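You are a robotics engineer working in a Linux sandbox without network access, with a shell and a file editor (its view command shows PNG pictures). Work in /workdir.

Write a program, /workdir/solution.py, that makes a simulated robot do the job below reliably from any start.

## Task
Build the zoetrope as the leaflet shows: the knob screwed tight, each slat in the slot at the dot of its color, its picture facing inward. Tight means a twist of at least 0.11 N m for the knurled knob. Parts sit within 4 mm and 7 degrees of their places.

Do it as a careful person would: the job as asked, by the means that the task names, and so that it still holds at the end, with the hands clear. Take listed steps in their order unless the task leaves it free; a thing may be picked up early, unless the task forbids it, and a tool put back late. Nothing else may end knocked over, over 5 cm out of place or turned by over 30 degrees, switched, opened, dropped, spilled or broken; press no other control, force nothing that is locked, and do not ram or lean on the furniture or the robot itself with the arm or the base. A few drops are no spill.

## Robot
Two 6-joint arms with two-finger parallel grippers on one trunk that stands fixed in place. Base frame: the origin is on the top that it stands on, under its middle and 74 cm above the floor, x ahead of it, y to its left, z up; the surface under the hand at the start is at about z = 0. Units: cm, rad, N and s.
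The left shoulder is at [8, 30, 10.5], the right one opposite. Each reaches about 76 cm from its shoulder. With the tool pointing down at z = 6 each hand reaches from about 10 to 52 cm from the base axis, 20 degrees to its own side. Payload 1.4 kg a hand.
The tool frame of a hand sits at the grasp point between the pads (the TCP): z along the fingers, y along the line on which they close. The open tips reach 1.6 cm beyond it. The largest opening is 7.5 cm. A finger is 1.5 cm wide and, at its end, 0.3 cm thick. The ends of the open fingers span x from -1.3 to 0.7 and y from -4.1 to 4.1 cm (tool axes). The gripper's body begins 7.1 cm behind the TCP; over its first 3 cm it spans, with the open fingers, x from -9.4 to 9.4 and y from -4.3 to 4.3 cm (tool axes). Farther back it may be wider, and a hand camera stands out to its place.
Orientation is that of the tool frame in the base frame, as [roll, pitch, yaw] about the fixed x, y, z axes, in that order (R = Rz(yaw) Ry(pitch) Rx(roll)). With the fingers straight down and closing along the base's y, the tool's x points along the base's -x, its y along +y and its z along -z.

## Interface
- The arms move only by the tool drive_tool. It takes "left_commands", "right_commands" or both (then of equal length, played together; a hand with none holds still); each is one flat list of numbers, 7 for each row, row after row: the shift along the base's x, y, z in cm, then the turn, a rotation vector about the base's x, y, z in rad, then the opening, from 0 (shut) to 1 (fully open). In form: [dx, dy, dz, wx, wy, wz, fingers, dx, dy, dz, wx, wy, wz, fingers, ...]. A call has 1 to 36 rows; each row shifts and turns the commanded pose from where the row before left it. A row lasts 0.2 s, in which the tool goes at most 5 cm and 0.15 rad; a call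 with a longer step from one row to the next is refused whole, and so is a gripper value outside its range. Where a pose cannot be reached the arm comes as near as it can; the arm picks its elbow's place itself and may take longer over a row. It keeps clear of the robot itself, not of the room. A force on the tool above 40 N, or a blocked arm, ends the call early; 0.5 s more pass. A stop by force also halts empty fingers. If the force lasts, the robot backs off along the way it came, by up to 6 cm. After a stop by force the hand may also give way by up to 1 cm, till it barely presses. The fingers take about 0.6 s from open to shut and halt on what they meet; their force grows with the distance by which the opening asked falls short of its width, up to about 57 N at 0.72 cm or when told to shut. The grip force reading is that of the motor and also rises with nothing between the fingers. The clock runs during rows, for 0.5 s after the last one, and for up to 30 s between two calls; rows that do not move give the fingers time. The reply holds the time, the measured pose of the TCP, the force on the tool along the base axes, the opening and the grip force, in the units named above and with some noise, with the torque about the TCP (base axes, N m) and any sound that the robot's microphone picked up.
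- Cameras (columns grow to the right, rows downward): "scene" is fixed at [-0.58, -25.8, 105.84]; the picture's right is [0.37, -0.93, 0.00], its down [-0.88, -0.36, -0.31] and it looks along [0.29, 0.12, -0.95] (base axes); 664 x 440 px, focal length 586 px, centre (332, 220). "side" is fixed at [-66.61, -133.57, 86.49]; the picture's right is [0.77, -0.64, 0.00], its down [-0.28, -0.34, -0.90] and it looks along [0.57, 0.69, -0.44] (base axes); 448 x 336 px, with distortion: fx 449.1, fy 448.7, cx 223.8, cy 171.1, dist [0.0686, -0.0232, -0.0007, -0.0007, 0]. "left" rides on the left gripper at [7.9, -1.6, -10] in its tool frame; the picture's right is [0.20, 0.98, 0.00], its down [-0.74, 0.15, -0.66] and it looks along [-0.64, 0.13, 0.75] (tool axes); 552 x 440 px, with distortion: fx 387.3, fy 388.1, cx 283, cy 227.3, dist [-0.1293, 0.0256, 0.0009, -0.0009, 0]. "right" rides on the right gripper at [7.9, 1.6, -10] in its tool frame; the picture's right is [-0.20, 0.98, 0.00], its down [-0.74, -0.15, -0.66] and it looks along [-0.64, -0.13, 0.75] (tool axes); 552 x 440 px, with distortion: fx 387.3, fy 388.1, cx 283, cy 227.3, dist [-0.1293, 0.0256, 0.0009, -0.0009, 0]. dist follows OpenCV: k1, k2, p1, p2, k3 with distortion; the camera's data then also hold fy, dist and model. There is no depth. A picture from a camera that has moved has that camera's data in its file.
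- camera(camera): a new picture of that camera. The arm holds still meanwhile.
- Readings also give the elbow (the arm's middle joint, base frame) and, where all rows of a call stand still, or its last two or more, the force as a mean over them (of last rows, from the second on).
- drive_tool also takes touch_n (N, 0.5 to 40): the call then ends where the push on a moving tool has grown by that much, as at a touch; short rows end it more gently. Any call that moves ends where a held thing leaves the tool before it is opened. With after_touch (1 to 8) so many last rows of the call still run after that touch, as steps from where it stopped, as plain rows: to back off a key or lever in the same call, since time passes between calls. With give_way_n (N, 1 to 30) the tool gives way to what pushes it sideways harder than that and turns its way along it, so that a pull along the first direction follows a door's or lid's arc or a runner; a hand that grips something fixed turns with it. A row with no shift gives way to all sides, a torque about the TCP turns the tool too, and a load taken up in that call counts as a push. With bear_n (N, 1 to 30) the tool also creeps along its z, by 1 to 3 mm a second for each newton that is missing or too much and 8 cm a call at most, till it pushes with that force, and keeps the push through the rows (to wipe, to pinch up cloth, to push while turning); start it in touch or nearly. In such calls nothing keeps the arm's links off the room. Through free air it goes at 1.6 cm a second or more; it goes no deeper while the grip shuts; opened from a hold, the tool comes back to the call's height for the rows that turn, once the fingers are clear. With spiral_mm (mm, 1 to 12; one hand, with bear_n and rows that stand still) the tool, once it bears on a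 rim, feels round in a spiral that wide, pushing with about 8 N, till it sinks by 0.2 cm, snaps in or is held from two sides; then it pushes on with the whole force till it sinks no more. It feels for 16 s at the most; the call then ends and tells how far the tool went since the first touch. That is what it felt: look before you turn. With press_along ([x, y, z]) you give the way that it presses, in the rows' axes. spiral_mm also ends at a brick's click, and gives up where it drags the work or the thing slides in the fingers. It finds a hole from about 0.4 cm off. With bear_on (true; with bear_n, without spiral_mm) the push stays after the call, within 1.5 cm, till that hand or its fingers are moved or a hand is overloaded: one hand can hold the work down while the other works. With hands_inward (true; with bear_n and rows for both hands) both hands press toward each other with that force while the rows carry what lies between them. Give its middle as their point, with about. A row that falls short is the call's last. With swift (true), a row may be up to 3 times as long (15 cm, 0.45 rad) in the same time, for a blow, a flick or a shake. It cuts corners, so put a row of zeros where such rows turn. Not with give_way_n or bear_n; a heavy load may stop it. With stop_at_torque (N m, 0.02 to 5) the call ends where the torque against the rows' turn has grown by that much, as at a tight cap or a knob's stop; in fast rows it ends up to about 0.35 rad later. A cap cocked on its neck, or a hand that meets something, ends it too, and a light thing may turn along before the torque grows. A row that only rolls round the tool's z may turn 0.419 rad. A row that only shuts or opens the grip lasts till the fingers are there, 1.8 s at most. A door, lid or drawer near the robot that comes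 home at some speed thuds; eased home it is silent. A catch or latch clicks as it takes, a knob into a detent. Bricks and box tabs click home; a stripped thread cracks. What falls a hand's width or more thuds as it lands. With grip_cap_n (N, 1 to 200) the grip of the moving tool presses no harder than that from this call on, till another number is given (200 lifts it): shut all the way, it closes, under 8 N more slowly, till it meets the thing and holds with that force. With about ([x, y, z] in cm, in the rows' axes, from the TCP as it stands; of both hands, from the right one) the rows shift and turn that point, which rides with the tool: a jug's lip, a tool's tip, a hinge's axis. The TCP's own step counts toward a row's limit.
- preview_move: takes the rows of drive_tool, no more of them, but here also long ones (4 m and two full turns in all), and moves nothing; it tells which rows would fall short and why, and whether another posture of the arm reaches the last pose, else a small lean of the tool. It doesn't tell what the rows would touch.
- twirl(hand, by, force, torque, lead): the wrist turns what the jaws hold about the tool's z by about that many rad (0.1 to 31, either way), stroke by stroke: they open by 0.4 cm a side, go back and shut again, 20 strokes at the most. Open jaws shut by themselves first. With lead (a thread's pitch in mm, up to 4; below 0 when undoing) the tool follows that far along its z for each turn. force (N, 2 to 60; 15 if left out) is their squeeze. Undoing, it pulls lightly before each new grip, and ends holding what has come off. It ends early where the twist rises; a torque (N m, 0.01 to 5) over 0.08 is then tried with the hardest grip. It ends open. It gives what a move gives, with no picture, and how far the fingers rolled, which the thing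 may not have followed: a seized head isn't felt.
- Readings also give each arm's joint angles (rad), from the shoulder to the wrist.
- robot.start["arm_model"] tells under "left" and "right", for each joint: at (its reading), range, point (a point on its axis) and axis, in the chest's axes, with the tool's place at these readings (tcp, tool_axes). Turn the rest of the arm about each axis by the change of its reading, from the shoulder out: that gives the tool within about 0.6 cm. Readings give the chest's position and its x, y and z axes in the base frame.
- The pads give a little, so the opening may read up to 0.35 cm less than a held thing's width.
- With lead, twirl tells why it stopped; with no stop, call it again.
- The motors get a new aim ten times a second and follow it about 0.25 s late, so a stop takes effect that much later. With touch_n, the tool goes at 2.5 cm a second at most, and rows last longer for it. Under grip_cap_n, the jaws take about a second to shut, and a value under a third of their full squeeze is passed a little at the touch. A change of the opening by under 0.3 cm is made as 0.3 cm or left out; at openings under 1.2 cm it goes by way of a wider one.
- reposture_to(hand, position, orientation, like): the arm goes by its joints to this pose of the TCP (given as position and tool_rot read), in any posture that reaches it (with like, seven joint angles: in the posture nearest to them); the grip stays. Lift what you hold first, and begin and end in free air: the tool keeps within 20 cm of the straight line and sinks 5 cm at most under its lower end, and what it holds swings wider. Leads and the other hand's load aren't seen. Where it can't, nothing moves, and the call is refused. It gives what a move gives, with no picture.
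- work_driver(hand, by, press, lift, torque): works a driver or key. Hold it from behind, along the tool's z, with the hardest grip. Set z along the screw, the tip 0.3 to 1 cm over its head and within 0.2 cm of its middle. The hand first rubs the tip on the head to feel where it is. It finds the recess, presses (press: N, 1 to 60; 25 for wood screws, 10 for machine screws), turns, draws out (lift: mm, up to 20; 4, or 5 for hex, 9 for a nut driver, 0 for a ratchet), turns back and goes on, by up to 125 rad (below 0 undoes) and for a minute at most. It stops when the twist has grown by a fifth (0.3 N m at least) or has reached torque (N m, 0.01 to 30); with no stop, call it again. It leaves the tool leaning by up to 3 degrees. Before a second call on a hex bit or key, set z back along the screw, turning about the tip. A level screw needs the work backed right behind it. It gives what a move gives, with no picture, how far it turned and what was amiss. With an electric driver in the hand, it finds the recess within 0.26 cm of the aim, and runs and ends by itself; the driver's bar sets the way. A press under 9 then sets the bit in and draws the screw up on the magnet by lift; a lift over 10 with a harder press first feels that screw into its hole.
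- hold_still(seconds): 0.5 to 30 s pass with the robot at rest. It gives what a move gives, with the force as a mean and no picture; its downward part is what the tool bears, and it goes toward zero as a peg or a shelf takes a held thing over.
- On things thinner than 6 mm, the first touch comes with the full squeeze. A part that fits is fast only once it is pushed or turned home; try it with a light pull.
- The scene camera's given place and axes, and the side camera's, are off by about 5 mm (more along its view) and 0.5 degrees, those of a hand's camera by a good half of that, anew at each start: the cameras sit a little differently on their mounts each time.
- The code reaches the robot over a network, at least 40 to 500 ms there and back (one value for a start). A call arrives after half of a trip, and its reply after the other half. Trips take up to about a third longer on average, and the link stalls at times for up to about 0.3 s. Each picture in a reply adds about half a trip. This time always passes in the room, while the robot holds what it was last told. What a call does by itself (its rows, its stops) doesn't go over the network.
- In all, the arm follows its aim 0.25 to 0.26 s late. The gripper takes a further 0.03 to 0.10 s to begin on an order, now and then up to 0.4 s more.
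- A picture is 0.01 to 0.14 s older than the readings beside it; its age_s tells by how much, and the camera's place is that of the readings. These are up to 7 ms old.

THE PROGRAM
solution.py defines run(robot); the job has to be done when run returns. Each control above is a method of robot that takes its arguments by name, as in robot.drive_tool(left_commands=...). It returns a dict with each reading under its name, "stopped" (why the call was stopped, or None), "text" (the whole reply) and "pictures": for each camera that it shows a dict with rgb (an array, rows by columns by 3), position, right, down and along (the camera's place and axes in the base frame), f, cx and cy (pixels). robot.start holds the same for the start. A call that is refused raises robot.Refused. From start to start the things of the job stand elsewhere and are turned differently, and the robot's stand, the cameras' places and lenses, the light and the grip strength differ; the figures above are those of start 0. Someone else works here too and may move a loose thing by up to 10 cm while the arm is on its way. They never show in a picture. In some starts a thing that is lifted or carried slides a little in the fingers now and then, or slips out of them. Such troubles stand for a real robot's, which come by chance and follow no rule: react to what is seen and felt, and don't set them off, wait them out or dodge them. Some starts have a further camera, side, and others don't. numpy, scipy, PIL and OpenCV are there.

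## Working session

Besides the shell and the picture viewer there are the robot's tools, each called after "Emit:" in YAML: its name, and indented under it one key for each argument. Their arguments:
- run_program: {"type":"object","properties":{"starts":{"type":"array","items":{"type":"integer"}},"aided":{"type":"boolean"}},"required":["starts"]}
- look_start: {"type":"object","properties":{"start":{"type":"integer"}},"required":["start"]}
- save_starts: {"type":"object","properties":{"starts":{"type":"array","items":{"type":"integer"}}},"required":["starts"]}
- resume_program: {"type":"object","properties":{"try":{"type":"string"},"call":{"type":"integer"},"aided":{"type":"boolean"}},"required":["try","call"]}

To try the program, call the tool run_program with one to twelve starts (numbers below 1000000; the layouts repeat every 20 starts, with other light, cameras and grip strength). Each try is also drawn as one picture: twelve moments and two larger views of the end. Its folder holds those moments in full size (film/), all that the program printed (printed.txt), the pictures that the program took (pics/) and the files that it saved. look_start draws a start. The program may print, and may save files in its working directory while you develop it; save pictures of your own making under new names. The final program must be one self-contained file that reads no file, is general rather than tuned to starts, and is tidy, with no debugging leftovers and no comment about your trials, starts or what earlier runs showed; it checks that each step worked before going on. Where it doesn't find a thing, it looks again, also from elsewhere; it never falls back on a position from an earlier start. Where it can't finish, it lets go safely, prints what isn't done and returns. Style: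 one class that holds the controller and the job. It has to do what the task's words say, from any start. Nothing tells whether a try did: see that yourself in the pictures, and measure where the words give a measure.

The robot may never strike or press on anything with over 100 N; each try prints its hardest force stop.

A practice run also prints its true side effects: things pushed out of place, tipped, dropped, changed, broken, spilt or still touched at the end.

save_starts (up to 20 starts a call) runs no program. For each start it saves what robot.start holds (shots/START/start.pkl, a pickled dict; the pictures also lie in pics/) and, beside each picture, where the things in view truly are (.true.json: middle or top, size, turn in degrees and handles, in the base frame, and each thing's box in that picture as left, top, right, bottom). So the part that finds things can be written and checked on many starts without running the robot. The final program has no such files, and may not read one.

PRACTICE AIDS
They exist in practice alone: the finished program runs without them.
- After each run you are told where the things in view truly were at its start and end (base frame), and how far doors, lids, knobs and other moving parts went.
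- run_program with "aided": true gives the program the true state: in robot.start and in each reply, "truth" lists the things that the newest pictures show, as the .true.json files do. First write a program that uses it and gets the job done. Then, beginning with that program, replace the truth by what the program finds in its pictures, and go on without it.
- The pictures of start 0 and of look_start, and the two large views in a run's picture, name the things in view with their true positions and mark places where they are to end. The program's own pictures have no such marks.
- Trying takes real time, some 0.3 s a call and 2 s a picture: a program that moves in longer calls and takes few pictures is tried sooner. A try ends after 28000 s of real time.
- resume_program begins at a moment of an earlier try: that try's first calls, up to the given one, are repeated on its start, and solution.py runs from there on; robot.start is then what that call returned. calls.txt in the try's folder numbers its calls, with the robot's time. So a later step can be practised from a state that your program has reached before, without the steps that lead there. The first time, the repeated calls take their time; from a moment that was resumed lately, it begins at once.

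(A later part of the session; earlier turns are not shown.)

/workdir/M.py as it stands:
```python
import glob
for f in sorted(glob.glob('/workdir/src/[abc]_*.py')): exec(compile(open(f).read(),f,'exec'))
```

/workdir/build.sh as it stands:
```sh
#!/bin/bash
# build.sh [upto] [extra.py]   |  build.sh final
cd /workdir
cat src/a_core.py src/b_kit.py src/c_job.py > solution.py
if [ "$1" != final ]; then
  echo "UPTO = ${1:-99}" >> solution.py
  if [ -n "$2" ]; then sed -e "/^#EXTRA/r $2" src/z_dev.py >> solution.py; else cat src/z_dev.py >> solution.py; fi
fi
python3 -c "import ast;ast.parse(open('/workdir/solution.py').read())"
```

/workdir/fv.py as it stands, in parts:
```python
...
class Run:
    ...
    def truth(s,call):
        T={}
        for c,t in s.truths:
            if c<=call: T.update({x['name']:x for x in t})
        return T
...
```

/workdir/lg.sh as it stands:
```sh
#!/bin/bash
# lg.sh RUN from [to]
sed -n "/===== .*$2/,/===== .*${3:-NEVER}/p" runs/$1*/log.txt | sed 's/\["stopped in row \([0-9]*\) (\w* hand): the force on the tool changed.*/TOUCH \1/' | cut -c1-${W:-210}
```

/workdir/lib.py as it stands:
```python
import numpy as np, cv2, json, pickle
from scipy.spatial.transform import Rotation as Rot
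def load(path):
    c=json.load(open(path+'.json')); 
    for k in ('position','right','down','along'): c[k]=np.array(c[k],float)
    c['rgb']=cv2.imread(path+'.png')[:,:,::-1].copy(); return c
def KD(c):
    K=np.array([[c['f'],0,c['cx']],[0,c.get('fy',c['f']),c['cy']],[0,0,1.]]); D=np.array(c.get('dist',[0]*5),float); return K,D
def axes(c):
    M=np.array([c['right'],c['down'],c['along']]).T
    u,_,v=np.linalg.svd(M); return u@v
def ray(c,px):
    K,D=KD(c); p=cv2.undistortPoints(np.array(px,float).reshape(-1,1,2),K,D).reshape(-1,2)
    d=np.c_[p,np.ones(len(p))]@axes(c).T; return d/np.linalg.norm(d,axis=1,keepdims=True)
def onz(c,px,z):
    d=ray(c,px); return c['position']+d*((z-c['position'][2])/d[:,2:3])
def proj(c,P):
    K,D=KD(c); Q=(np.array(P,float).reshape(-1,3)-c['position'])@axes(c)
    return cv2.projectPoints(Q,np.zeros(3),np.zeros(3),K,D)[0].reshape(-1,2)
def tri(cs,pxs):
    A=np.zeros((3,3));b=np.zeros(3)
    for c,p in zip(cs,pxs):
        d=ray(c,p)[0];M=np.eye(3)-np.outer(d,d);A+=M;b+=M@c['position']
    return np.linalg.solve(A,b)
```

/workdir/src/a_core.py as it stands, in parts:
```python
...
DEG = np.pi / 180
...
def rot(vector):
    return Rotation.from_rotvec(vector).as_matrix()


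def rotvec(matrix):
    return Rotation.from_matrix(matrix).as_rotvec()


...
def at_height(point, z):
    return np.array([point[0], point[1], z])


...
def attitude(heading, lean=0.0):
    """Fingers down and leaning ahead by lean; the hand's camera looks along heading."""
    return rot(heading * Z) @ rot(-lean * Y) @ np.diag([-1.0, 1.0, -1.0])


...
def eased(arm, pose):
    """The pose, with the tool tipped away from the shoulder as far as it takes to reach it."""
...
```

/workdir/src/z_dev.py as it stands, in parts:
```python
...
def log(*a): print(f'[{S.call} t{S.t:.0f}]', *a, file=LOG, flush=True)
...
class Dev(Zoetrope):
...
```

Emit:
run_program:
  starts: [1,4,6]
  aided: true

```text
start 1: the program ran to its end; ended at 646 s after 334 calls; force stops 0; side effects: none; picture: runs/013_start1/film.png
truly, at the start (base frame, cm): zoetrope foot middle [41.3, -28.0, 4.6], turned 85.0 degrees; brass bearing middle [25.7, -44.9, 1.1], turned 88.0 degrees; slotted disc middle [39.1, -50.3, 1.9], turned -92.0 degrees; red slat middle [31.4, 9.5, 5.4], turned -90.0 degrees; orange slat middle [44.6, 16.5, 5.4], turned -90.0 degrees; yellow slat middle [24.8, 16.5, 5.4], turned -90.0 degrees; green slat middle [38.0, 9.5, 5.4], turned -90.0 degrees; teal slat middle [24.8, 2.5, 5.4], turned -90.0 degrees; blue slat middle [44.6, 2.5, 5.4], turned -90.0 degrees; purple slat middle [31.4, 2.5, 5.4], turned -90.0 degrees; pink slat middle [24.8, 9.5, 5.4], turned -90.0 degrees; brown slat middle [38.0, 16.5, 5.4], turned -90.0 degrees; white slat middle [31.4, 16.5, 5.4], turned -90.0 degrees; knurled knob middle [25.4, -54.9, 1.5], turned 88.0 degrees; red audio plug middle [39.1, 30.4, 1.1], turned 90.0 degrees; green audio plug middle [39.1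, 26.0, 1.1], turned 90.0 degrees
truly, at the end (base frame, cm): zoetrope foot middle [20.0, -13.0, 4.6], turned 84.0 degrees; brass bearing middle [20.1, -13.0, 4.2], turned 176.0 degrees; slotted disc middle [20.1, -13.0, 6.4], turned -150.0 degrees; red slat middle [23.5, -18.9, 10.5], turned -150.0 degrees; orange slat middle [19.4, -20.0, 10.5], turned 174.0 degrees; yellow slat middle [15.6, -18.1, 10.5], turned 138.0 degrees; green slat middle [38.0, 9.5, 5.4], turned -90.0 degrees; teal slat middle [24.8, 2.5, 5.4], turned -90.0 degrees; blue slat middle [44.6, 2.5, 5.4], turned -90.0 degrees; purple slat middle [31.4, 2.5, 5.4], turned -90.0 degrees; pink slat middle [24.7, -7.8, 10.5], turned -42.0 degrees; brown slat middle [26.8, -11.6, 10.5], turned -77.0 degrees; white slat middle [26.5, -15.8, 10.5], turned -114.0 degrees; knurled knob middle [20.0, -13.0, 9.1], turned -168.0 degrees; yellow audio lead middle [31.1, 40.6, 0.6]; zoetrope tray middle [35.6, -49.9, 0.6], turned -91.0 degrees
mounting the purple slat: the disc doesn't turn
mounting the purple slat: the disc doesn't turn
mounting the purple slat: the disc doesn't turn
mounting the purple slat: the disc doesn't turn
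mounting the purple slat: the disc doesn't turn
Not done: mounting the purple slat, mounting the blue slat, mounting the teal slat, mounting the green slat

start 4: the program ran to its end; ended at 645 s after 357 calls; force stops 0; side effects: none; picture: runs/013_start4/film.png
truly, at the start (base frame, cm): zoetrope foot middle [23.9, -9.3, 4.6], turned 8.0 degrees; brass bearing middle [20.0, -35.6, 1.1], turned 79.0 degrees; slotted disc middle [32.2, -43.2, 1.9], turned -101.0 degrees; red slat middle [25.1, 15.3, 5.4], turned -90.0 degrees; orange slat middle [38.3, 22.3, 5.4], turned -90.0 degrees; yellow slat middle [18.5, 22.3, 5.4], turned -90.0 degrees; green slat middle [31.7, 15.3, 5.4], turned -90.0 degrees; teal slat middle [18.5, 8.3, 5.4], turned -90.0 degrees; blue slat middle [38.3, 8.3, 5.4], turned -90.0 degrees; purple slat middle [25.1, 8.3, 5.4], turned -90.0 degrees; pink slat middle [18.5, 15.3, 5.4], turned -90.0 degrees; brown slat middle [31.7, 22.3, 5.4], turned -90.0 degrees; white slat middle [25.1, 22.3, 5.4], turned -90.0 degrees; knurled knob middle [18.0, -45.4, 1.5], turned 79.0 degrees; green audio plug middle [39.1, 33.4, 1.1], turned 90.0 degrees; green audio plug middle [34.1, 31.0, 1.1], turned 90.0 degrees
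truly, at the end (base frame, cm): zoetrope foot middle [20.6, -7.4, 4.6], turned 8.0 degrees; brass bearing middle [20.6, -7.5, 4.2], turned 148.0 degrees; slotted disc middle [20.6, -7.5, 6.4], turned 176.0 degrees; red slat middle [20.2, -14.3, 10.5], turned 177.0 degrees; orange slat middle [16.2, -12.9, 10.5], turned 140.0 degrees; yellow slat middle [14.0, -9.2, 10.5], turned 105.0 degrees; green slat middle [31.7, 15.3, 5.4], turned -90.0 degrees; teal slat middle [18.5, 8.3, 5.4], turned -90.0 degrees; blue slat middle [38.3, 8.3, 5.4], turned -90.0 degrees; purple slat middle [25.1, 8.3, 5.4], turned -90.0 degrees; pink slat middle [27.2, -5.8, 10.5], turned -76.0 degrees; brown slat middle [26.9, -10.0, 10.5], turned -111.0 degrees; white slat middle [24.4, -13.4, 10.5], turned -148.0 degrees; knurled knob middle [20.6, -7.4, 9.1], turned -153.0 degrees; yellow audio plug middle [34.1, 44.2, 1.1], turned 90.0 degrees; yellow audio lead middle [26.1, 45.6, 0.6]
mounting the purple slat: the slat tray is not where it was
mounting the purple slat: the slat tray is not where it was
mounting the purple slat: the slat tray is not where it was
mounting the purple slat: the slat tray is not where it was
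mounting the purple slat: the slat tray is not where it was
Not done: mounting the purple slat, mounting the blue slat, mounting the teal slat, mounting the green slat

start 6: the program ran to its end; ended at 205 s after 149 calls; force stops 0; side effects: none; picture: runs/013_start6/film.png
truly, at the start (base frame, cm): zoetrope foot middle [31.0, -15.4, 4.6], turned 78.0 degrees; brass bearing middle [19.0, -34.6, 1.1], turned 93.0 degrees; slotted disc middle [32.8, -38.9, 1.9], turned -87.0 degrees; red slat middle [26.4, 19.5, 5.4], turned -90.0 degrees; orange slat middle [39.6, 26.5, 5.4], turned -90.0 degrees; yellow slat middle [19.8, 26.5, 5.4], turned -90.0 degrees; green slat middle [33.0, 19.5, 5.4], turned -90.0 degrees; teal slat middle [19.8, 12.5, 5.4], turned -90.0 degrees; blue slat middle [39.6, 12.5, 5.4], turned -90.0 degrees; purple slat middle [26.4, 12.5, 5.4], turned -90.0 degrees; pink slat middle [19.8, 19.5, 5.4], turned -90.0 degrees; brown slat middle [33.0, 26.5, 5.4], turned -90.0 degrees; white slat middle [26.4, 26.5, 5.4], turned -90.0 degrees; knurled knob middle [19.5, -44.6, 1.5], turned 93.0 degrees; green audio plug middle [34.1, 36.0, 1.1], turned 90.0 degrees; green audio plug middle [39.1, 38.4, 1.1], turned 90.0 degrees
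truly, at the end (base frame, cm): zoetrope foot middle [20.1, -6.8, 4.6], turned 78.0 degrees; brass bearing middle [20.1, -6.8, 4.2], turned -176.0 degrees; slotted disc middle [20.1, -6.8, 6.4], turned -14.0 degrees; red slat middle [26.4, 19.5, 5.4], turned -90.0 degrees; orange slat middle [39.6, 26.5, 5.4], turned -90.0 degrees; yellow slat middle [19.8, 26.5, 5.4], turned -90.0 degrees; green slat middle [33.0, 19.5, 5.4], turned -90.0 degrees; teal slat middle [19.8, 12.5, 5.4], turned -90.0 degrees; blue slat middle [39.6, 12.5, 5.4], turned -90.0 degrees; purple slat middle [26.4, 12.5, 5.4], turned -90.0 degrees; pink slat middle [19.8, 19.5, 5.4], turned -90.0 degrees; brown slat middle [33.0, 26.5, 5.4], turned -90.0 degrees; white slat middle [26.4, 26.5, 5.4], turned -90.0 degrees; knurled knob middle [11.1, -42.5, 1.1], turned 102.0 degrees; blue audio plug middle [34.1, 44.8, 1.1], turned 90.0 degrees; yellow audio plug middle [34.1, 49.2, 1.1], turned 90.0 degrees
mounting the bearing: the bearing is not where it was
mounting the knob: the knob slipped out of the right hand
mounting the knob: the right hand was stopped: out of reach
mounting the knob: the right hand was stopped: out of reach
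mounting the knob: the right hand was stopped: out of reach
mounting the knob: the right hand was stopped: out of reach
clearing away: the right hand was stopped: out of reach
Not done: mounting the knob, tightening the knob, turning the disc, mounting the orange slat, mounting the red slat, mounting the white slat, mounting the brown slat, mounting the pink slat, mounting the yellow slat, mounting the purple slat, mounting the blue slat, mounting the teal slat, mounting the green slat
```

```bash
cd /workdir && W=190 ./lg.sh 013_start6 "mounting the knob" | head -48; echo; W=190 ./lg.sh 013_start1 "yellow" | head -12;  echo ...; W=190 ./lg.sh 013_start1 "yellow" "purple" | tail -32
```

```text
[111 t157] ===== mounting the knob
[112 t159]  r travel<confirm<find 1 d [-0.21  0.07 -0.15] p [18.43, -7.79, 13.22] F [0.1, 0.4, 0.3] o 4.96   
[113 t159]   sight 290 disc True 0.98 438 [20.33 -7.15  5.49] yaw 77.3 err [ 0.2 -1.6 -0. ] -0.13 tool [18.45 -7.8  13.09]
[114 t160]  r home_in<mount<mount_knob 1 d [ 1.88  0.65 -0.89] p [20.28, -7.1, 12.4] F [-0.1, 1.1, 1.9] o 4.96   
[115 t160]   sight 294 disc True 0.95 381 [20.44 -7.26  5.49] yaw 77.0 err [ 0.1 -1.6 -0. ] -0.10 tool [20.29 -7.12 12.25]
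[116 t166]  r travel<confirm<find 21 d [ -0.94 -34.8    0.51] p [19.16, -42.13, 12.68] F [0.0, 0.8, -0.4] o 4.65   
[117 t166]   sight 302 knob True 0.98 57 [ 19.67 -43.96   0.51] yaw 0.0 err [-0.5 -1.6  0. ] 0.13 tool [ 19.13 -41.96  12.81]
[118 t168]  r home_in<pick<mount 4 d [ 0.54 -2.   -8.01] p [19.94, -44.06, 4.66] F [0.5, 0.1, 0.5] o 4.65   
[119 t168]   sight 304 knob True 0.93 53 [ 19.47 -44.15   0.44] yaw 0.0 err [-0.5 -1.6  0. ] 0.13 tool [ 19.88 -43.92   4.72]
[120 t169]  r home_in<pick<mount 1 d [-0.41 -0.22  0.08] p [19.57, -44.32, 4.62] F [0.8, 0.2, 0.6] o 4.65   
[121 t169]   sight 306 knob True 0.98 57 [ 19.46 -44.1    0.53] yaw 0.0 err [-0.5 -1.6  0. ] 0.13 tool [ 19.5  -44.14   4.73]
[122 t171]  r home_in<pick<mount 1 d [-0.04  0.04 -2.43] p [19.51, -44.28, 2.33] F [-0.1, -0.2, 0.6] o 4.65 {'touch_n': 12}  
[123 t171]   sight 308 knob True 0.88 51 [ 19.45 -44.18   0.43] yaw 0.0 err [-0.5 -1.6  0. ] 0.13 tool [ 19.45 -44.09   2.43]
[124 t173]  r fingers<grasp<take 3 d [0. 0. 0.] p [19.52, -44.29, 2.32] F [-0.1, 0.8, 0.0] o 2.49   
[125 t174]  r rise<mount<mount_knob 2 d [0.   0.   3.05] p [19.47, -44.16, 5.37] F [0.1, 0.3, -1.6] o 2.49   
[126 t174]   load 310 pic 126 knob p [ 19.41 -44.07   3.53] d [ 0.05 -0.14  0.05] [-0.5 -0.7 -0. ] share 0.89 47
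[127 t176]  r travel<mount<mount_knob 24 d [ 0.99 36.82  7.7 ] p [19.52, -43.4, 13.79] F [-0.3, -0.9, -0.9] o 0.0  ['stopped in row 5 (right hand): the held thing left the tool; the commande
[127 t176] MISHAP mounting the knob the knob slipped out of the right hand
[128 t177]  r fingers<release<free_hands 3 d [0. 0. 0.] p [19.54, -43.42, 13.77] F [-0.8, 0.5, -0.7] o 1.79 {'grip_cap_n': 200}  
[128 t177] ===== mounting the knob
[129 t182]  r travel<sits<sits 20 d [-0.94 35.39 -0.67] p [18.65, -8.18, 13.12] F [0.4, 0.7, 0.5] o 1.79   
[130 t182]   sits knob False [20.63 -7.42  8.66] seat 8.65 share 0.31
[131 t183]  r travel<confirm<find 1 d [-0.09  0.17  0.  ] p [18.55, -7.92, 13.12] F [-1.1, -1.7, -0.8] o 1.79   
[132 t183]   sight 319 disc True 0.98 420 [20.32 -7.16  5.49] yaw 77.3 err [ 0.3 -1.6 -0. ] -0.12 tool [18.58 -7.9  13.01]
[133 t185]  r home_in<mount<mount_knob 1 d [ 1.74  0.74 -0.81] p [20.19, -7.28, 12.34] F [-1.7, -1.5, -1.9] o 1.79   
[134 t185]   sight 330 disc True 0.96 382 [20.41 -7.25  5.49] yaw 77.0 err [ 0.1 -1.7 -0. ] -0.12 tool [20.22 -7.29 12.24]
[135 t190]  r travel<confirm<find 21 d [ -1.06 -34.91   0.51] p [19.08, -42.11, 12.82] F [-0.9, 0.8, -1.4] o 4.7   
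[136 t190]   sight 334 knob False 0.37 21 [ 19.45 -44.18   0.43] yaw 0.0 err [-0.5 -1.6  0. ] 0.13 tool [ 19.01 -41.95  12.94]
[139 t193]  r travel<confirm<find 6 d [-7.44  1.94  0.06] p [11.76, -40.1, 12.91] F [0.5, 0.0, 0.2] o 4.7   
[140 t193]   sight 336 knob True 0.86 49 [ 11.42 -41.53   0.26] yaw -0.0 err [-0.5 -1.6  0. ] 0.13 tool [ 11.67 -39.85  13.05]
[141 t195]  r home_in<pick<mount 4 d [-0.25 -1.68 -8.25] p [11.54, -41.81, 4.71] F [0.5, 0.1, 0.6] o 4.7   
[142 t195]   sight 338 knob True 0.93 52 [ 11.23 -41.83   0.09] yaw 0.0 err [-0.5 -1.6  0. ] 0.13 tool [ 11.51 -41.6    4.82]
[143 t197]  r home_in<pick<mount 2 d [-0.28 -0.23 -2.52] p [11.33, -41.84, 3.11] F [0.2, 1.7, 1.3] o 4.7 {'touch_n': 12} ["right hand out of reach, approached as far as the arm can: row 2 (r
[143 t197] MISHAP mounting the knob the right hand was stopped: out of reach
[144 t198]  r rise<release<free_hands 4 d [0.   0.   9.76] p [11.39, -41.82, 12.7] F [0.4, 0.0, -1.3] o 4.7   
[144 t198] ===== mounting the knob
[145 t200]  r travel<sits<sits 24 d [ 7.17 33.8   0.42] p [12.48, -35.66, 13.27] F [0.3, 0.5, -1.2] o 4.7  ["right hand out of reach, approached as far as the arm can: row 6 (row 6: the arm 
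[145 t200] MISHAP mounting the knob the right hand was stopped: out of reach
[145 t200] ===== mounting the knob
[146 t202]  r travel<sits<sits 20 d [ 6.08 27.64 -0.15] p [12.47, -35.54, 13.29] F [1.0, 0.9, 0.4] o 4.7  ["right hand out of reach, approached as far as the arm can: row 2 (row 2: the arm w
[146 t202] MISHAP mounting the knob the right hand was stopped: out of reach
[146 t202] ===== mounting the knob
[147 t203]  r travel<sits<sits 20 d [ 6.09 27.52 -0.17] p [12.47, -35.54, 13.29] F [0.6, 1.3, 0.0] o 4.7  ["right hand out of reach, approached as far as the arm can: row 2 (row 2: the arm w
[147 t203] MISHAP mounting the knob the right hand was stopped: out of reach
[148 t204]  l travel<park<f 1 d [-0.07 -0.06 -0.05] p [29.98, 45.96, 18.92] F [0.6, 0.3, 0.8] o 7.5   
[149 t205]  r travel<park<f 19 d [ 17.55 -10.48   5.83] p [12.54, -35.6, 15.71] F [-0.4, 0.2, -0.6] o 4.7  ['right hand out of reach, approached as far as the arm can: row 3 (row 3: joint 4 
[149 t205] MISHAP clearing away the right hand was stopped: out of reach

[257 t532] ===== mounting the yellow slat
[258 t536]  l travel<reach_slat<bring_round 15 d [ 6.09 -5.    0.2 ] p [27.4, -10.91, 18.04] F [1.3, -1.8, 0.8] o 2.81   
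[259 t536]   sight 976 disc True 0.97 92 [ 21.05 -13.1    5.49] yaw -24.7 err [-1.4  0.2  4. ] 0.04 tool [ 27.43 -10.92  18.08]
[260 t538]  l home_in<reach_slat<bring_round 1 d [ 0.3  -0.64  0.11] p [27.65, -11.57, 18.27] F [-2.3, 2.8, -1.9] o 2.81   
[261 t538]   sight 982 disc True 1.00 78 [ 20.87 -13.13   5.49] yaw -24.6 err [-1.4  0.5  4. ] 0.05 tool [ 27.68 -11.61  18.37]
[262 t541]  l home_in<reach_slat<bring_round 2 d [-0.13  0.02 -4.48] p [27.51, -11.51, 13.83] F [1.4, -2.8, 1.1] o 2.81 {'touch_n': 12}  
[263 t541]   sight 992 disc True 0.92 49 [ 20.74 -12.89   5.49] yaw -24.3 err [-0.8  0.4  4. ] -0.08 tool [ 27.54 -11.51  13.71]
[264 t543]  l home_in<reach_slat<bring_round 1 d [-0.14  0.2   0.18] p [27.36, -11.3, 13.77] F [0.7, -1.1, 1.2] o 2.81 {'touch_n': 12}  
[265 t543]   sight 1002 disc True 0.96 51 [ 20.83 -13.01   5.49] yaw -24.7 err [-1.2  0.1  4. ] -0.08 tool [ 27.4  -11.33  13.69]
[266 t544]  l home_in<reach_slat<bring_round 1 d [ 0.11 -0.14  0.2 ] p [27.52, -11.49, 14.2] F [-2.0, 2.4, -0.8] o 2.81 {'touch_n': 12}  
[267 t544]   sight 1014 disc True 0.98 55 [ 20.92 -12.95   5.49] yaw -24.3 err [-1.2  0.4  4. ] -0.06 tool [ 27.56 -11.53  14.15]
[268 t546]  l home_in<reach_slat<bring_round 1 d [ 0.02  0.16 -0.26] p [27.49, -11.3, 13.74] F [0.5, -3.1, 1.8] o 2.81 {'touch_n': 12}  
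...
[287 t573]  l fingers<release<drag_towards 3 d [0. 0. 0.] p [21.08, -5.82, 14.03] F [0.1, 1.3, -0.3] o 2.11 {'grip_cap_n': 200}  
[288 t574]  l rise<release<drag_towards 2 d [0.   0.   3.96] p [21.23, -6.04, 18.01] F [0.0, 1.3, -1.1] o 2.11   
[289 t574]   sight 1082 disc True 0.97 115 [ 20.4  -12.52   5.49] yaw 118.6 err [-2.   0.3  4. ] 0.11 tool [21.22 -6.02 18.14]
[290 t580]  l travel<reach_slat<take_slat 18 d [ 3.95 22.63 -5.  ] p [25.15, 16.68, 12.86] F [1.4, -0.8, 0.5] o 3.6   
[291 t580]   sight 1094 slat tray True 0.94 111 [34.99  9.32  0.4 ] yaw -0.2 err [-0.2 -0.2  4.1] 0.06 tool [25.18 16.61 12.94]
[292 t582]  l home_in<reach_slat<take_slat 2 d [-0.06 -0.06 -4.14] p [25.01, 16.54, 8.85] F [0.3, -0.1, 1.2] o 3.6 {'touch_n': 12}  
[293 t582]   sight 1099 slat tray True 0.92 102 [34.95  9.34  0.4 ] yaw -0.2 err [-0.1 -0.2  4.1] 0.08 tool [25.05 16.52  8.93]
[294 t584]  l fingers<grasp<take 3 d [0. 0. 0.] p [25.06, 16.5, 8.8] F [0.3, 0.3, 0.8] o 0.31   
[295 t586]  l take_slat<mount_slat<f 4 d [0.  0.  2.2] p [25.03, 16.52, 10.96] F [0.0, 0.3, -0.3] o 0.31   
[296 t590]  l travel<insert_slat<mount_slat 15 d [  1.69 -22.14   6.42] p [26.82, -5.6, 17.33] F [1.5, -3.3, 0.9] o 0.31   
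[297 t590]   load 1109 pic 297 slat p [26.9 -5.7  8.9] d [-0.   -0.03  0.05] [-0.2  0.1 -0. ] share 0.96 67
[297 t590]   sight 1116 disc True 0.97 89 [ 20.72 -12.59   5.49] yaw 117.8 err [-0.8  0.4  4. ] 0.22 tool [26.78 -5.6  17.49]
[298 t591]  l home_in<insert_slat<mount_slat 1 d [-0.35 -0.92 -1.05] p [26.47, -6.44, 16.31] F [0.3, -0.8, 0.4] o 0.31   
[299 t591]   load 1124 pic 299 slat p [26.62 -6.48  8.08] d [-0.01 -0.02  0.09] [-0.5  0.1  0.1] share 0.94 66
[299 t591]   sight 1136 disc True 0.95 80 [ 20.57 -12.73   5.49] yaw 118.3 err [-1.4  0.7  4. ] 0.02 tool [26.49 -6.44 16.33]
[300 t593]  l home_in<insert_slat<mount_slat 1 d [-1.26 -1.28 -0.52] p [25.17, -7.77, 15.87] F [0.6, -1.2, 0.0] o 0.31   
[301 t593]   load 1138 pic 301 slat p [25.23 -7.9   7.41] d [-0.01 -0.02  0.09] [-0.5  0.1  0.1] share 0.33 23
[301 t593]   sight 1151 disc True 0.95 97 [ 20.64 -12.74   5.49] yaw 118.4 err [-1.6  0.9  4. ] 0.00 tool [25.17 -7.77 15.84]
[302 t594]  l home_in<insert_slat<mount_slat 1 d [ 0.12  0.06 -0.03] p [25.34, -7.76, 15.89] F [1.8, -2.9, 1.5] o 0.31   
[303 t594]   load 1152 pic 303 slat p [25.45 -7.89  7.42] d [-0.01 -0.02  0.09] [-0.5  0.1  0.1] share 0.37 26
[303 t594]   sight 1161 disc True 0.97 101 [ 20.63 -12.75   5.49] yaw 118.4 err [-1.7  0.8  4. ] -0.03 tool [25.34 -7.79 15.83]
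[304 t596]  l home_in<insert_slat<mount_slat 1 d [-0.06  0.07 -0.02] p [25.25, -7.74, 15.83] F [-0.2, 1.3, -0.1] o 0.31   
[305 t596]   load 1167 pic 305 slat p [25.36 -7.81  7.36] d [-0.01 -0.02  0.09] [-0.5  0.1  0.1] share 0.37 26
[305 t596]   sight 1181 disc True 0.97 101 [ 20.57 -12.76   5.49] yaw 118.4 err [-1.7  0.8  4. ] -0.04 tool [25.25 -7.78 15.8 ]
[306 t599]  l insert_slat<mount_slat<f 7 d [ 0.    0.   -2.57] p [25.21, -7.67, 13.94] F [-0.4, 1.1, -0.5] o 0.31 {'touch_n': 8} TOUCH 7
[307 t599]   load 1182 pic 307 slat p [25.32 -7.75  5.46] d [-0.01 -0.02  0.09] [-0.5  0.1  0.1] share 0.19 13
[307 t599]   sight 1189 disc True 0.98 56 [ 20.72 -12.63   5.49] yaw 118.3 err [-1.3 -0.1  4. ] 0.03 tool [25.22 -7.68 13.98]
[308 t602]  l drag<drag_towards<mount_slat 8 d [ 2.06 -3.63  0.15] p [27.34, -11.47, 14.01] F [-0.3, 1.6, -0.5] o 0.31   
[309 t603]  l fingers<release<drag_towards 3 d [0. 0. 0.] p [27.32, -11.35, 13.97] F [-0.2, -0.6, 1.3] o 2.11 {'grip_cap_n': 200}  
[310 t604]  l rise<release<drag_towards 2 d [0. 0. 4.] p [27.25, -11.33, 18.0] F [-2.1, 3.5, -2.3] o 2.11   
[311 t604]   sight 1200 disc True 0.97 112 [ 20.98 -13.05   5.49] yaw 83.0 err [-1.3  0.   4. ] 0.09 tool [ 27.32 -11.36  18.13]
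[311 t604] ===== mounting the purple slat
```

```bash
cd /workdir && grep -h "out of reach" runs/013_start6/log.txt | grep -v MISHAP | sed 's/.*\(.right hand out\)/\1/' | cut -c1-600; echo; grep -n -i -B6 -A3 "left the tool" runs/007_start6/printed.txt | cut -c1-200; W=190 ./lg.sh 013_start1 "purple" | head -30; python3 - <<'E'
from fv import *
R=Run('013_start6'); print(R.truth(999)['knurled knob'])
E
```

```text
"right hand out of reach, approached as far as the arm can: row 2 (row 2: the arm would meet the robot's body; short by 1.0 cm and 0.017 rad)"] 
"right hand out of reach, approached as far as the arm can: row 6 (row 6: the arm would meet the robot's body; short by 1.4 cm and 0.105 rad)"] 
"right hand out of reach, approached as far as the arm can: row 2 (row 2: the arm would meet the robot's body; short by 1.6 cm and 0.122 rad)"] 
"right hand out of reach, approached as far as the arm can: row 2 (row 2: the arm would meet the robot's body; short by 1.6 cm and 0.122 rad)"] 
'right hand out of reach, approached as far as the arm can: row 3 (row 3: joint 4 at its end (1 is at the shoulder); short by 0.4 cm and 0.035 rad)'] 

20-  ## slotted disc back t 40.3 rel [ 0.01 -0.12  0.9 ] tilt 1 yaw -87.0 c [33.0, -38.9, 13.0] o 3.3 54.9 None []
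21-  ## slotted disc down t 45.4 rel [0.04 0.   0.87] tilt 1 yaw -87.0 c [32.7, -38.9, 2.3] o 3.3 54.7 None []
22-32 r path t 50.4 p [ 19.61 -44.51  11.8 ] e [ 0.11  0.09 -0.2 ] o 5.21 []
23-33 pic right
24-  ## knurled knob shut t 55.6 rel [ 0.09 -0.21  0.66] tilt 0 yaw 93.0 c [19.5, -44.7, 1.5] o 2.49 54.9 None []
25-  ## knurled knob lift t 56.9 rel [-0.   -0.21  0.71] tilt 0 yaw 93.0 c [19.6, -44.7, 4.5] o 2.49 55.3 None []
26:  ## knurled knob up t 58.3 rel [-0.13 -1.07 12.35] tilt 0 yaw 118.0 c [19.7, -45.7, 1.5] o 0.0 41.3 stopped in row 3 (right hand): the held thing left the tool; the commanded pose is now the measu
27-41 pic right
28-  ## knurled knob carried t 60.6 rel [ 13.81 -20.38  12.58] tilt 0 yaw 118.0 c [19.7, -45.7, 1.5] o 0.0 42.2 None []
29-  ## knurled knob back t 63.5 rel [-0.35 -1.11 12.63] tilt 0 yaw 118.0 c [19.7, -45.7, 1.5] o 0.0 41.5 None []
[311 t604] ===== mounting the purple slat
[312 t609]  l travel<reach_slat<bring_round 15 d [-5.7   5.14  0.06] p [21.56, -6.14, 17.92] F [0.4, -1.1, -0.4] o 2.81   
[313 t609]   sight 1209 disc True 0.96 92 [ 20.58 -12.58   5.49] yaw 83.4 err [-2.4 -0.9  4. ] -0.00 tool [21.58 -6.13 17.96]
[314 t610]  l home_in<reach_slat<bring_round 1 d [-0.41  0.38  0.23] p [21.19, -5.69, 18.22] F [0.9, -2.9, 1.1] o 2.81   
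[315 t610]   sight 1221 disc True 0.98 96 [ 20.62 -12.59   5.49] yaw 83.4 err [-2.5 -1.   4. ] 0.00 tool [21.17 -5.67 18.2 ]
[316 t613]  l home_in<reach_slat<bring_round 2 d [ 0.04 -0.09 -4.31] p [21.16, -5.81, 13.97] F [0.4, -1.3, 1.2] o 2.81 {'touch_n': 12}  
[317 t613]   sight 1228 disc True 0.96 48 [ 20.64 -12.52   5.49] yaw 83.5 err [-2.3 -1.2  4. ] -0.09 tool [21.19 -5.76 13.88]
[318 t615]  l fingers<grasp<bring_round 3 d [0. 0. 0.] p [21.16, -5.79, 13.95] F [0.0, -0.5, 0.1] o 0.31   
[319 t619]  l drag<drag_towards<bring_round 15 d [ 6.08 -5.32  0.15] p [27.51, -11.42, 14.11] F [3.1, -4.1, 2.3] o 0.31   
[320 t621]  l fingers<release<drag_towards 3 d [0. 0. 0.] p [27.39, -11.33, 14.03] F [1.7, -1.2, 0.6] o 2.11 {'grip_cap_n': 200}  
[321 t622]  l rise<release<drag_towards 2 d [0.   0.   4.06] p [27.24, -11.13, 18.01] F [-1.0, -0.1, -0.8] o 2.11   
[322 t622]   sight 1240 disc True 0.94 95 [ 20.74 -12.99   5.49] yaw 12.0 err [-1.2  1.   4. ] -0.10 tool [ 27.26 -11.15  17.92]
[323 t626]  l travel<reach_slat<bring_round 15 d [-6.02  5.    0.27] p [21.29, -6.24, 18.23] F [0.1, -0.8, 0.3] o 2.81   
[324 t626]   sight 1247 disc True 0.95 63 [ 20.78 -12.6    5.49] yaw 11.6 err [-2.7 -1.5  4. ] -0.06 tool [21.31 -6.24 18.21]
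[325 t629]  l home_in<reach_slat<bring_round 2 d [ 0.03  0.48 -4.32] p [21.19, -5.72, 13.97] F [1.1, -1.6, 1.5] o 2.81 {'touch_n': 12}  
[326 t629]   sight 1257 disc True 0.87 76 [ 20.69 -12.47   5.49] yaw 11.7 err [-2.2 -1.3  4. ] -0.06 tool [21.19 -5.67 13.85]
[327 t631]  l fingers<grasp<bring_round 3 d [0. 0. 0.] p [21.27, -5.71, 13.91] F [0.0, -1.2, 0.2] o 0.31   
[328 t635]  l drag<drag_towards<bring_round 15 d [ 6.07 -5.42  0.15] p [27.51, -11.37, 14.28] F [-1.0, 1.2, -1.9] o 0.31   
[329 t637]  l fingers<release<drag_towards 3 d [0. 0. 0.] p [27.43, -11.27, 14.27] F [-1.6, 0.8, -1.1] o 2.11 {'grip_cap_n': 200}  
[330 t638]  l rise<release<drag_towards 2 d [0.   0.   3.79] p [27.41, -11.13, 17.96] F [0.6, -3.1, 2.8] o 2.11   
[331 t638]   sight 1274 disc True 0.72 94 [ 20.63 -12.99   5.49] yaw -130.9 err [-1.6  1.6  4. ] -0.27 tool [ 27.46 -11.11  17.69]
[331 t638] MISHAP mounting the purple slat the disc doesn't turn
[332 t639]  l rise<release<free_hands 1 d [0.   0.   0.31] p [27.38, -11.1, 18.37] F [0.0, -0.4, 1.0] o 2.11   
[332 t639] ===== mounting the purple slat
[332 t639] MISHAP mounting the purple slat the disc doesn't turn
[332 t639] ===== mounting the purple slat
[332 t639] MISHAP mounting the purple slat the disc doesn't turn
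[332 t639] ===== mounting the purple slat
[332 t639] MISHAP mounting the purple slat the disc doesn't turn
[332 t639] ===== mounting the purple slat
{'name': 'knurled knob', 'centre': [11.1, -42.5, 1.1], 'size': [2.6, 2.6, 2.1], 'yaw': 102.0, 'tilt': 0, 'foot_top_z': [0.0, 2.1]}
```

```bash
cd /workdir && W=190 ./lg.sh 013_start4 "purple" | head -64 | tail -32
```

```text
[323 t598]  l travel<confirm<find 11 d [ 3.24 17.77  4.39] p [28.33, 25.74, 17.83] F [-1.9, -0.7, -0.5] o 3.6   
[324 t598]   sight 1174 slat tray True 0.93 163 [28.56 15.02  0.4 ] yaw 0.1 err [0.  1.5 2.4] -0.06 tool [28.41 25.72 17.78]
[325 t601]  l travel<reach_slat<take_slat 11 d [ -3.14 -17.51  -4.68] p [25.2, 8.15, 13.04] F [1.0, 0.0, 1.5] o 3.6   
[326 t601]   sight 1184 slat tray False 1.00 16 [28.56 15.02  0.4 ] yaw 0.1 err [0.  1.5 2.4] -0.06 tool [25.21  8.22 12.89]
[326 t601] MISHAP mounting the purple slat the slat tray is not where it was
[327 t602]  l rise<release<free_hands 3 d [0.   0.   5.11] p [25.27, 8.18, 18.15] F [-1.7, 0.9, -1.6] o 3.6   
[327 t602] ===== mounting the purple slat
[328 t604]  l travel<reach_slat<take_slat 2 d [ 0.    0.03 -4.99] p [25.24, 8.27, 13.18] F [0.1, -1.1, 1.2] o 3.6   
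[329 t604]   sight 1192 slat tray False 0.83 15 [28.56 15.02  0.4 ] yaw 0.1 err [0.  1.5 2.4] -0.06 tool [25.3   8.27 13.08]
[330 t607]  l travel<confirm<find 11 d [ 3.23 17.74  4.32] p [28.31, 25.96, 17.43] F [1.0, -0.5, 0.2] o 3.6   
[331 t607]   sight 1200 slat tray True 0.94 161 [28.54 15.03  0.4 ] yaw 0.1 err [0.1 1.5 2.4] -0.04 tool [28.36 25.96 17.36]
[332 t610]  l travel<reach_slat<take_slat 11 d [ -3.11 -17.74  -4.26] p [25.25, 8.19, 13.21] F [0.8, -0.1, 0.5] o 3.6   
[333 t610]   sight 1205 slat tray False 0.95 18 [28.54 15.03  0.4 ] yaw 0.1 err [0.1 1.5 2.4] -0.04 tool [25.32  8.21 13.15]
[333 t610] MISHAP mounting the purple slat the slat tray is not where it was
[334 t612]  l rise<release<free_hands 2 d [0.   0.   4.85] p [25.19, 8.32, 18.0] F [-0.2, 1.0, -0.6] o 3.6   
[334 t612] ===== mounting the purple slat
[335 t613]  l travel<reach_slat<take_slat 2 d [ 0.06 -0.1  -4.86] p [25.3, 8.15, 13.24] F [-2.1, 0.3, 0.0] o 3.6   
[336 t613]   sight 1219 slat tray False 0.89 16 [28.54 15.03  0.4 ] yaw 0.1 err [0.1 1.5 2.4] -0.04 tool [25.38  8.19 13.18]
[337 t616]  l travel<confirm<find 11 d [ 3.13 17.84  4.22] p [28.37, 25.92, 17.41] F [0.9, -0.7, 1.0] o 3.6   
[338 t616]   sight 1227 slat tray True 0.92 155 [28.53 15.01  0.4 ] yaw 0.1 err [0.  1.5 2.4] -0.05 tool [28.4  25.91 17.36]
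[339 t619]  l travel<reach_slat<take_slat 11 d [ -3.15 -17.71  -4.26] p [25.32, 8.35, 13.1] F [0.7, -1.2, 0.3] o 3.6   
[340 t619]   sight 1238 slat tray False 0.93 14 [28.53 15.01  0.4 ] yaw 0.1 err [0.  1.5 2.4] -0.05 tool [25.42  8.37 13.01]
[340 t619] MISHAP mounting the purple slat the slat tray is not where it was
[341 t620]  l rise<release<free_hands 2 d [0.   0.   4.99] p [25.42, 8.34, 18.13] F [-1.6, 0.7, -0.8] o 3.6   
[341 t620] ===== mounting the purple slat
[342 t622]  l travel<reach_slat<take_slat 2 d [-0.18 -0.14 -4.98] p [25.2, 8.18, 13.21] F [1.4, -1.1, 1.5] o 3.6   
[343 t622]   sight 1247 slat tray False 0.88 14 [28.53 15.01  0.4 ] yaw 0.1 err [0.  1.5 2.4] -0.05 tool [25.27  8.22 13.08]
[344 t625]  l travel<confirm<find 11 d [ 3.23 17.79  4.32] p [28.35, 25.87, 17.59] F [-0.1, -0.3, 0.5] o 3.6   
[345 t625]   sight 1256 slat tray True 0.94 164 [28.55 15.07  0.4 ] yaw 0.2 err [-0.   1.6  2.4] -0.06 tool [28.43 25.9  17.52]
[346 t628]  l travel<reach_slat<take_slat 11 d [ -3.16 -17.65  -4.42] p [25.27, 8.27, 13.08] F [1.1, 0.1, 0.6] o 3.6   
[347 t628]   sight 1265 slat tray False 0.81 13 [28.55 15.07  0.4 ] yaw 0.2 err [-0.   1.6  2.4] -0.06 tool [25.32  8.29 13.03]
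[347 t628] MISHAP mounting the purple slat the slat tray is not where it was
```

```bash
cd /workdir && python3 fv.py 013_start1 992,1082,1161,1228,1247,1274 1.0 3
```

```text
(no output)
```

View /workdir/v/a.png

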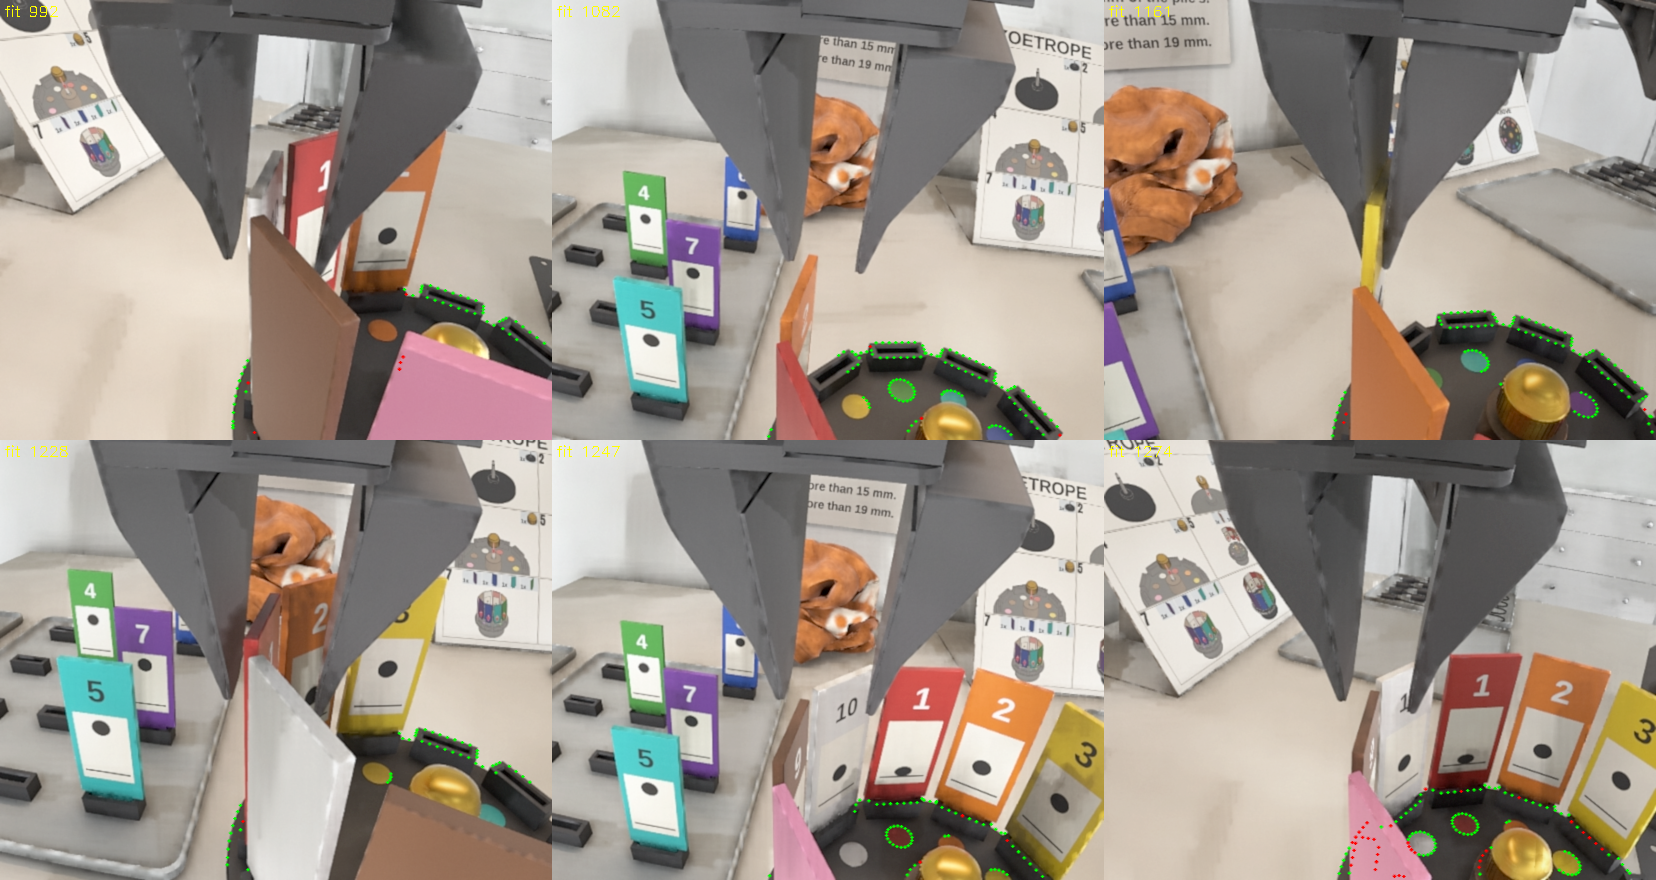

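```bash
cd /workdir && cat > x_reach.py <<'E'
def run2(self):
    hand = self.right; base = hand.arm.points[0]
    for az in (-75, -20, 50):
      for z in (1.9, 13):
        for r in (8, 10, 11, 12, 13, 15):
            out = []
            for off in (0, 35, 50, 65, 80, 95, -65, -90):
                p = at_height(base + rot(az * DEG * Z) @ (r * X), z); g = eased(hand.arm, (p, attitude((az - off) * DEG)))
                mid = at_height(base + rot(az * DEG * Z) @ (25 * X), 13), g[1]
                rows = [np.r_[mid[0] - hand.read[0], rotvec(mid[1] @ hand.read[1].T), .6], np.r_[g[0] - mid[0], 0, 0, 0, .6]]
                t = self.robot.r.preview_move(right_commands=[float(n) for row in rows for n in row])['text']
                out.append(('body' if 'body' in t else 'jnt ' if 'joint' in t and 'short' in t else 'shrt' if 'short' in t else ' ok ') + '%2.0f' % (np.arccos(-g[1][2, 2]) / DEG))
            log(az, z, r, out)
Dev.run = run2
E
./build.sh 0 x_reach.py
```

```text
(no output)
```

Emit:
run_program:
  starts: [6]
  aided: true

```text
start 6: the program ran to its end; ended at 64 s after 288 calls; force stops 0; side effects: none; picture: runs/014_start6/film.png
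truly, at the start (base frame, cm): zoetrope foot middle [31.0, -15.4, 4.6], turned 78.0 degrees; brass bearing middle [19.0, -34.6, 1.1], turned 93.0 degrees; slotted disc middle [32.8, -38.9, 1.9], turned -87.0 degrees; red slat middle [26.4, 19.5, 5.4], turned -90.0 degrees; orange slat middle [39.6, 26.5, 5.4], turned -90.0 degrees; yellow slat middle [19.8, 26.5, 5.4], turned -90.0 degrees; green slat middle [33.0, 19.5, 5.4], turned -90.0 degrees; teal slat middle [19.8, 12.5, 5.4], turned -90.0 degrees; blue slat middle [39.6, 12.5, 5.4], turned -90.0 degrees; purple slat middle [26.4, 12.5, 5.4], turned -90.0 degrees; pink slat middle [19.8, 19.5, 5.4], turned -90.0 degrees; brown slat middle [33.0, 26.5, 5.4], turned -90.0 degrees; white slat middle [26.4, 26.5, 5.4], turned -90.0 degrees; knurled knob middle [19.5, -44.6, 1.5], turned 93.0 degrees; green audio plug middle [34.1, 36.0, 1.1], turned 90.0 degrees; green audio plug middle [39.1, 38.4, 1.1], turned 90.0 degrees
truly, at the end (base frame, cm): zoetrope foot middle [31.0, -15.4, 4.6], turned 78.0 degrees; brass bearing middle [19.0, -34.6, 1.1], turned 93.0 degrees; slotted disc middle [32.8, -38.9, 1.9], turned -87.0 degrees; red slat middle [26.4, 19.5, 5.4], turned -90.0 degrees; orange slat middle [39.6, 26.5, 5.4], turned -90.0 degrees; yellow slat middle [19.8, 26.5, 5.4], turned -90.0 degrees; green slat middle [33.0, 19.5, 5.4], turned -90.0 degrees; teal slat middle [19.8, 12.5, 5.4], turned -90.0 degrees; blue slat middle [39.6, 12.5, 5.4], turned -90.0 degrees; purple slat middle [26.4, 12.5, 5.4], turned -90.0 degrees; pink slat middle [19.8, 19.5, 5.4], turned -90.0 degrees; brown slat middle [33.0, 26.5, 5.4], turned -90.0 degrees; white slat middle [26.4, 26.5, 5.4], turned -90.0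 degrees; knurled knob middle [19.5, -44.6, 1.5], turned 93.0 degrees; green audio plug middle [34.1, 36.0, 1.1], turned 90.0 degrees; green audio plug middle [39.1, 38.4, 1.1], turned 90.0 degrees
solution.py:1337: RuntimeWarning: invalid value encountered in arccos
  out.append(('body' if 'body' in t else 'jnt ' if 'joint' in t and 'short' in t else 'shrt' if 'short' in t else ' ok ') + '%2.0f' % (np.arccos(-g[1][2, 2]) / DEG))
```

```bash
cd /workdir && cat runs/014*/log.txt | tr -d "'"; ./build.sh 2
```

```text
[0 t0] -75 1.9 8 [body 0, body 0, bodynan, body 0, body 0, bodynan, body 0, body 0]
[0 t0] -75 1.9 10 [body 0, body 0, bodynan, body 0, body 0, bodynan, body 0, body 0]
[0 t0] -75 1.9 11 [body 0, body 0, bodynan, body 0, body 0, bodynan, body 0, body 0]
[0 t0] -75 1.9 12 [body 0, body 0, bodynan, body 0, body 0, bodynan, body 0, body 0]
[0 t0] -75 1.9 13 [body 0, body 0, bodynan, body 0, body 0, bodynan, body 0, body 0]
[0 t0] -75 1.9 15 [body 0,  ok  0, bodynan, body 0, body 0, bodynan,  ok  0, body 0]
[0 t0] -75 13 8 [ ok  2, body 4, body 8, body14, body 0, jnt nan, body14, body 0]
[0 t0] -75 13 10 [ ok  0,  ok  0,  ok nan, body 2, body 6, body10, body 2, body 8]
[0 t0] -75 13 11 [ ok  0,  ok  0,  ok nan,  ok  0,  ok  2,  ok  6,  ok  0,  ok  4]
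[0 t0] -75 13 12 [ ok  0,  ok  0,  ok nan,  ok  0,  ok  0,  ok  2,  ok  0,  ok  0]
[0 t0] -75 13 13 [ ok  0,  ok  0,  ok nan,  ok  0,  ok  0,  ok nan,  ok  0,  ok  0]
[0 t0] -75 13 15 [ ok  0,  ok  0,  ok nan,  ok  0,  ok  0,  ok nan,  ok  0,  ok  0]
[0 t0] -20 1.9 8 [body 0, body 0, body 0, body 0, body 0, body 0, body 0, body 0]
[0 t0] -20 1.9 10 [body 0,  ok  0, body 0, body 0, body 0, body 0, body 0, body 0]
[0 t0] -20 1.9 11 [body 0,  ok  0,  ok  0, body 0, body 0, body 0, body 0, body 0]
[0 t0] -20 1.9 12 [body 0,  ok  0,  ok  0,  ok  0, body 0, body 0,  ok  0, body 0]
[0 t0] -20 1.9 13 [body 0,  ok  0,  ok  0,  ok  0, body 0, body 0,  ok  0,  ok  0]
[0 t0] -20 1.9 15 [body 0,  ok  0,  ok  0,  ok  0,  ok  0,  ok  0,  ok  0,  ok  0]
[0 t0] -20 13 8 [ ok  2, body 4, body 8, body14, body 0, jnt  0, body14, body 0]
[0 t0] -20 13 10 [ ok  0,  ok  0,  ok  0, body 2, body 6, body10, body 2, body 8]
[0 t0] -20 13 11 [ ok  0,  ok  0,  ok  0,  ok  0,  ok  2,  ok  6,  ok  0,  ok  4]
[0 t0] -20 13 12 [ ok  0,  ok  0,  ok  0,  ok  0,  ok  0,  ok  2,  ok  0,  ok  0]
[0 t0] -20 13 13 [ ok  0,  ok  0,  ok  0,  ok  0,  ok  0,  ok  0,  ok  0,  ok  0]
[0 t0] -20 13 15 [ ok  0,  ok  0,  ok  0,  ok  0,  ok  0,  ok  0,  ok  0,  ok  0]
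[0 t0] 50 1.9 8 [body 0, body 0, body 0, body 0, body 0, body 0, body 0, body 0]
[0 t0] 50 1.9 10 [body 0,  ok  0, body 0, body 0, body 0, body 0, body 0, body 0]
[0 t0] 50 1.9 11 [body 0,  ok  0,  ok  0, body 0, body 0, body 0, body 0, body 0]
[0 t0] 50 1.9 12 [body 0,  ok  0,  ok  0,  ok  0, body 0, body 0, body 0, body 0]
[0 t0] 50 1.9 13 [body 0,  ok  0,  ok  0,  ok  0,  ok  0, body 0, body 0, body 0]
[0 t0] 50 1.9 15 [body 0,  ok  0,  ok  0,  ok  0,  ok  0,  ok  0,  ok  0, body 0]
[0 t0] 50 13 8 [ ok  2, body 4, body 8, body14, body 0, jnt  0, body14, jnt  0]
[0 t0] 50 13 10 [ ok  0,  ok  0,  ok  0, body 2, body 6, body10, body 2, body 8]
[0 t0] 50 13 11 [ ok  0,  ok  0,  ok  0,  ok  0,  ok  2,  ok  6,  ok  0,  ok  4]
[0 t0] 50 13 12 [ ok  0,  ok  0,  ok  0,  ok  0,  ok  0,  ok  2,  ok  0,  ok  0]
[0 t0] 50 13 13 [ ok  0,  ok  0,  ok  0,  ok  0,  ok  0,  ok  0,  ok  0,  ok  0]
[0 t0] 50 13 15 [ ok  0,  ok  0,  ok  0,  ok  0,  ok  0,  ok  0,  ok  0,  ok  0]
```

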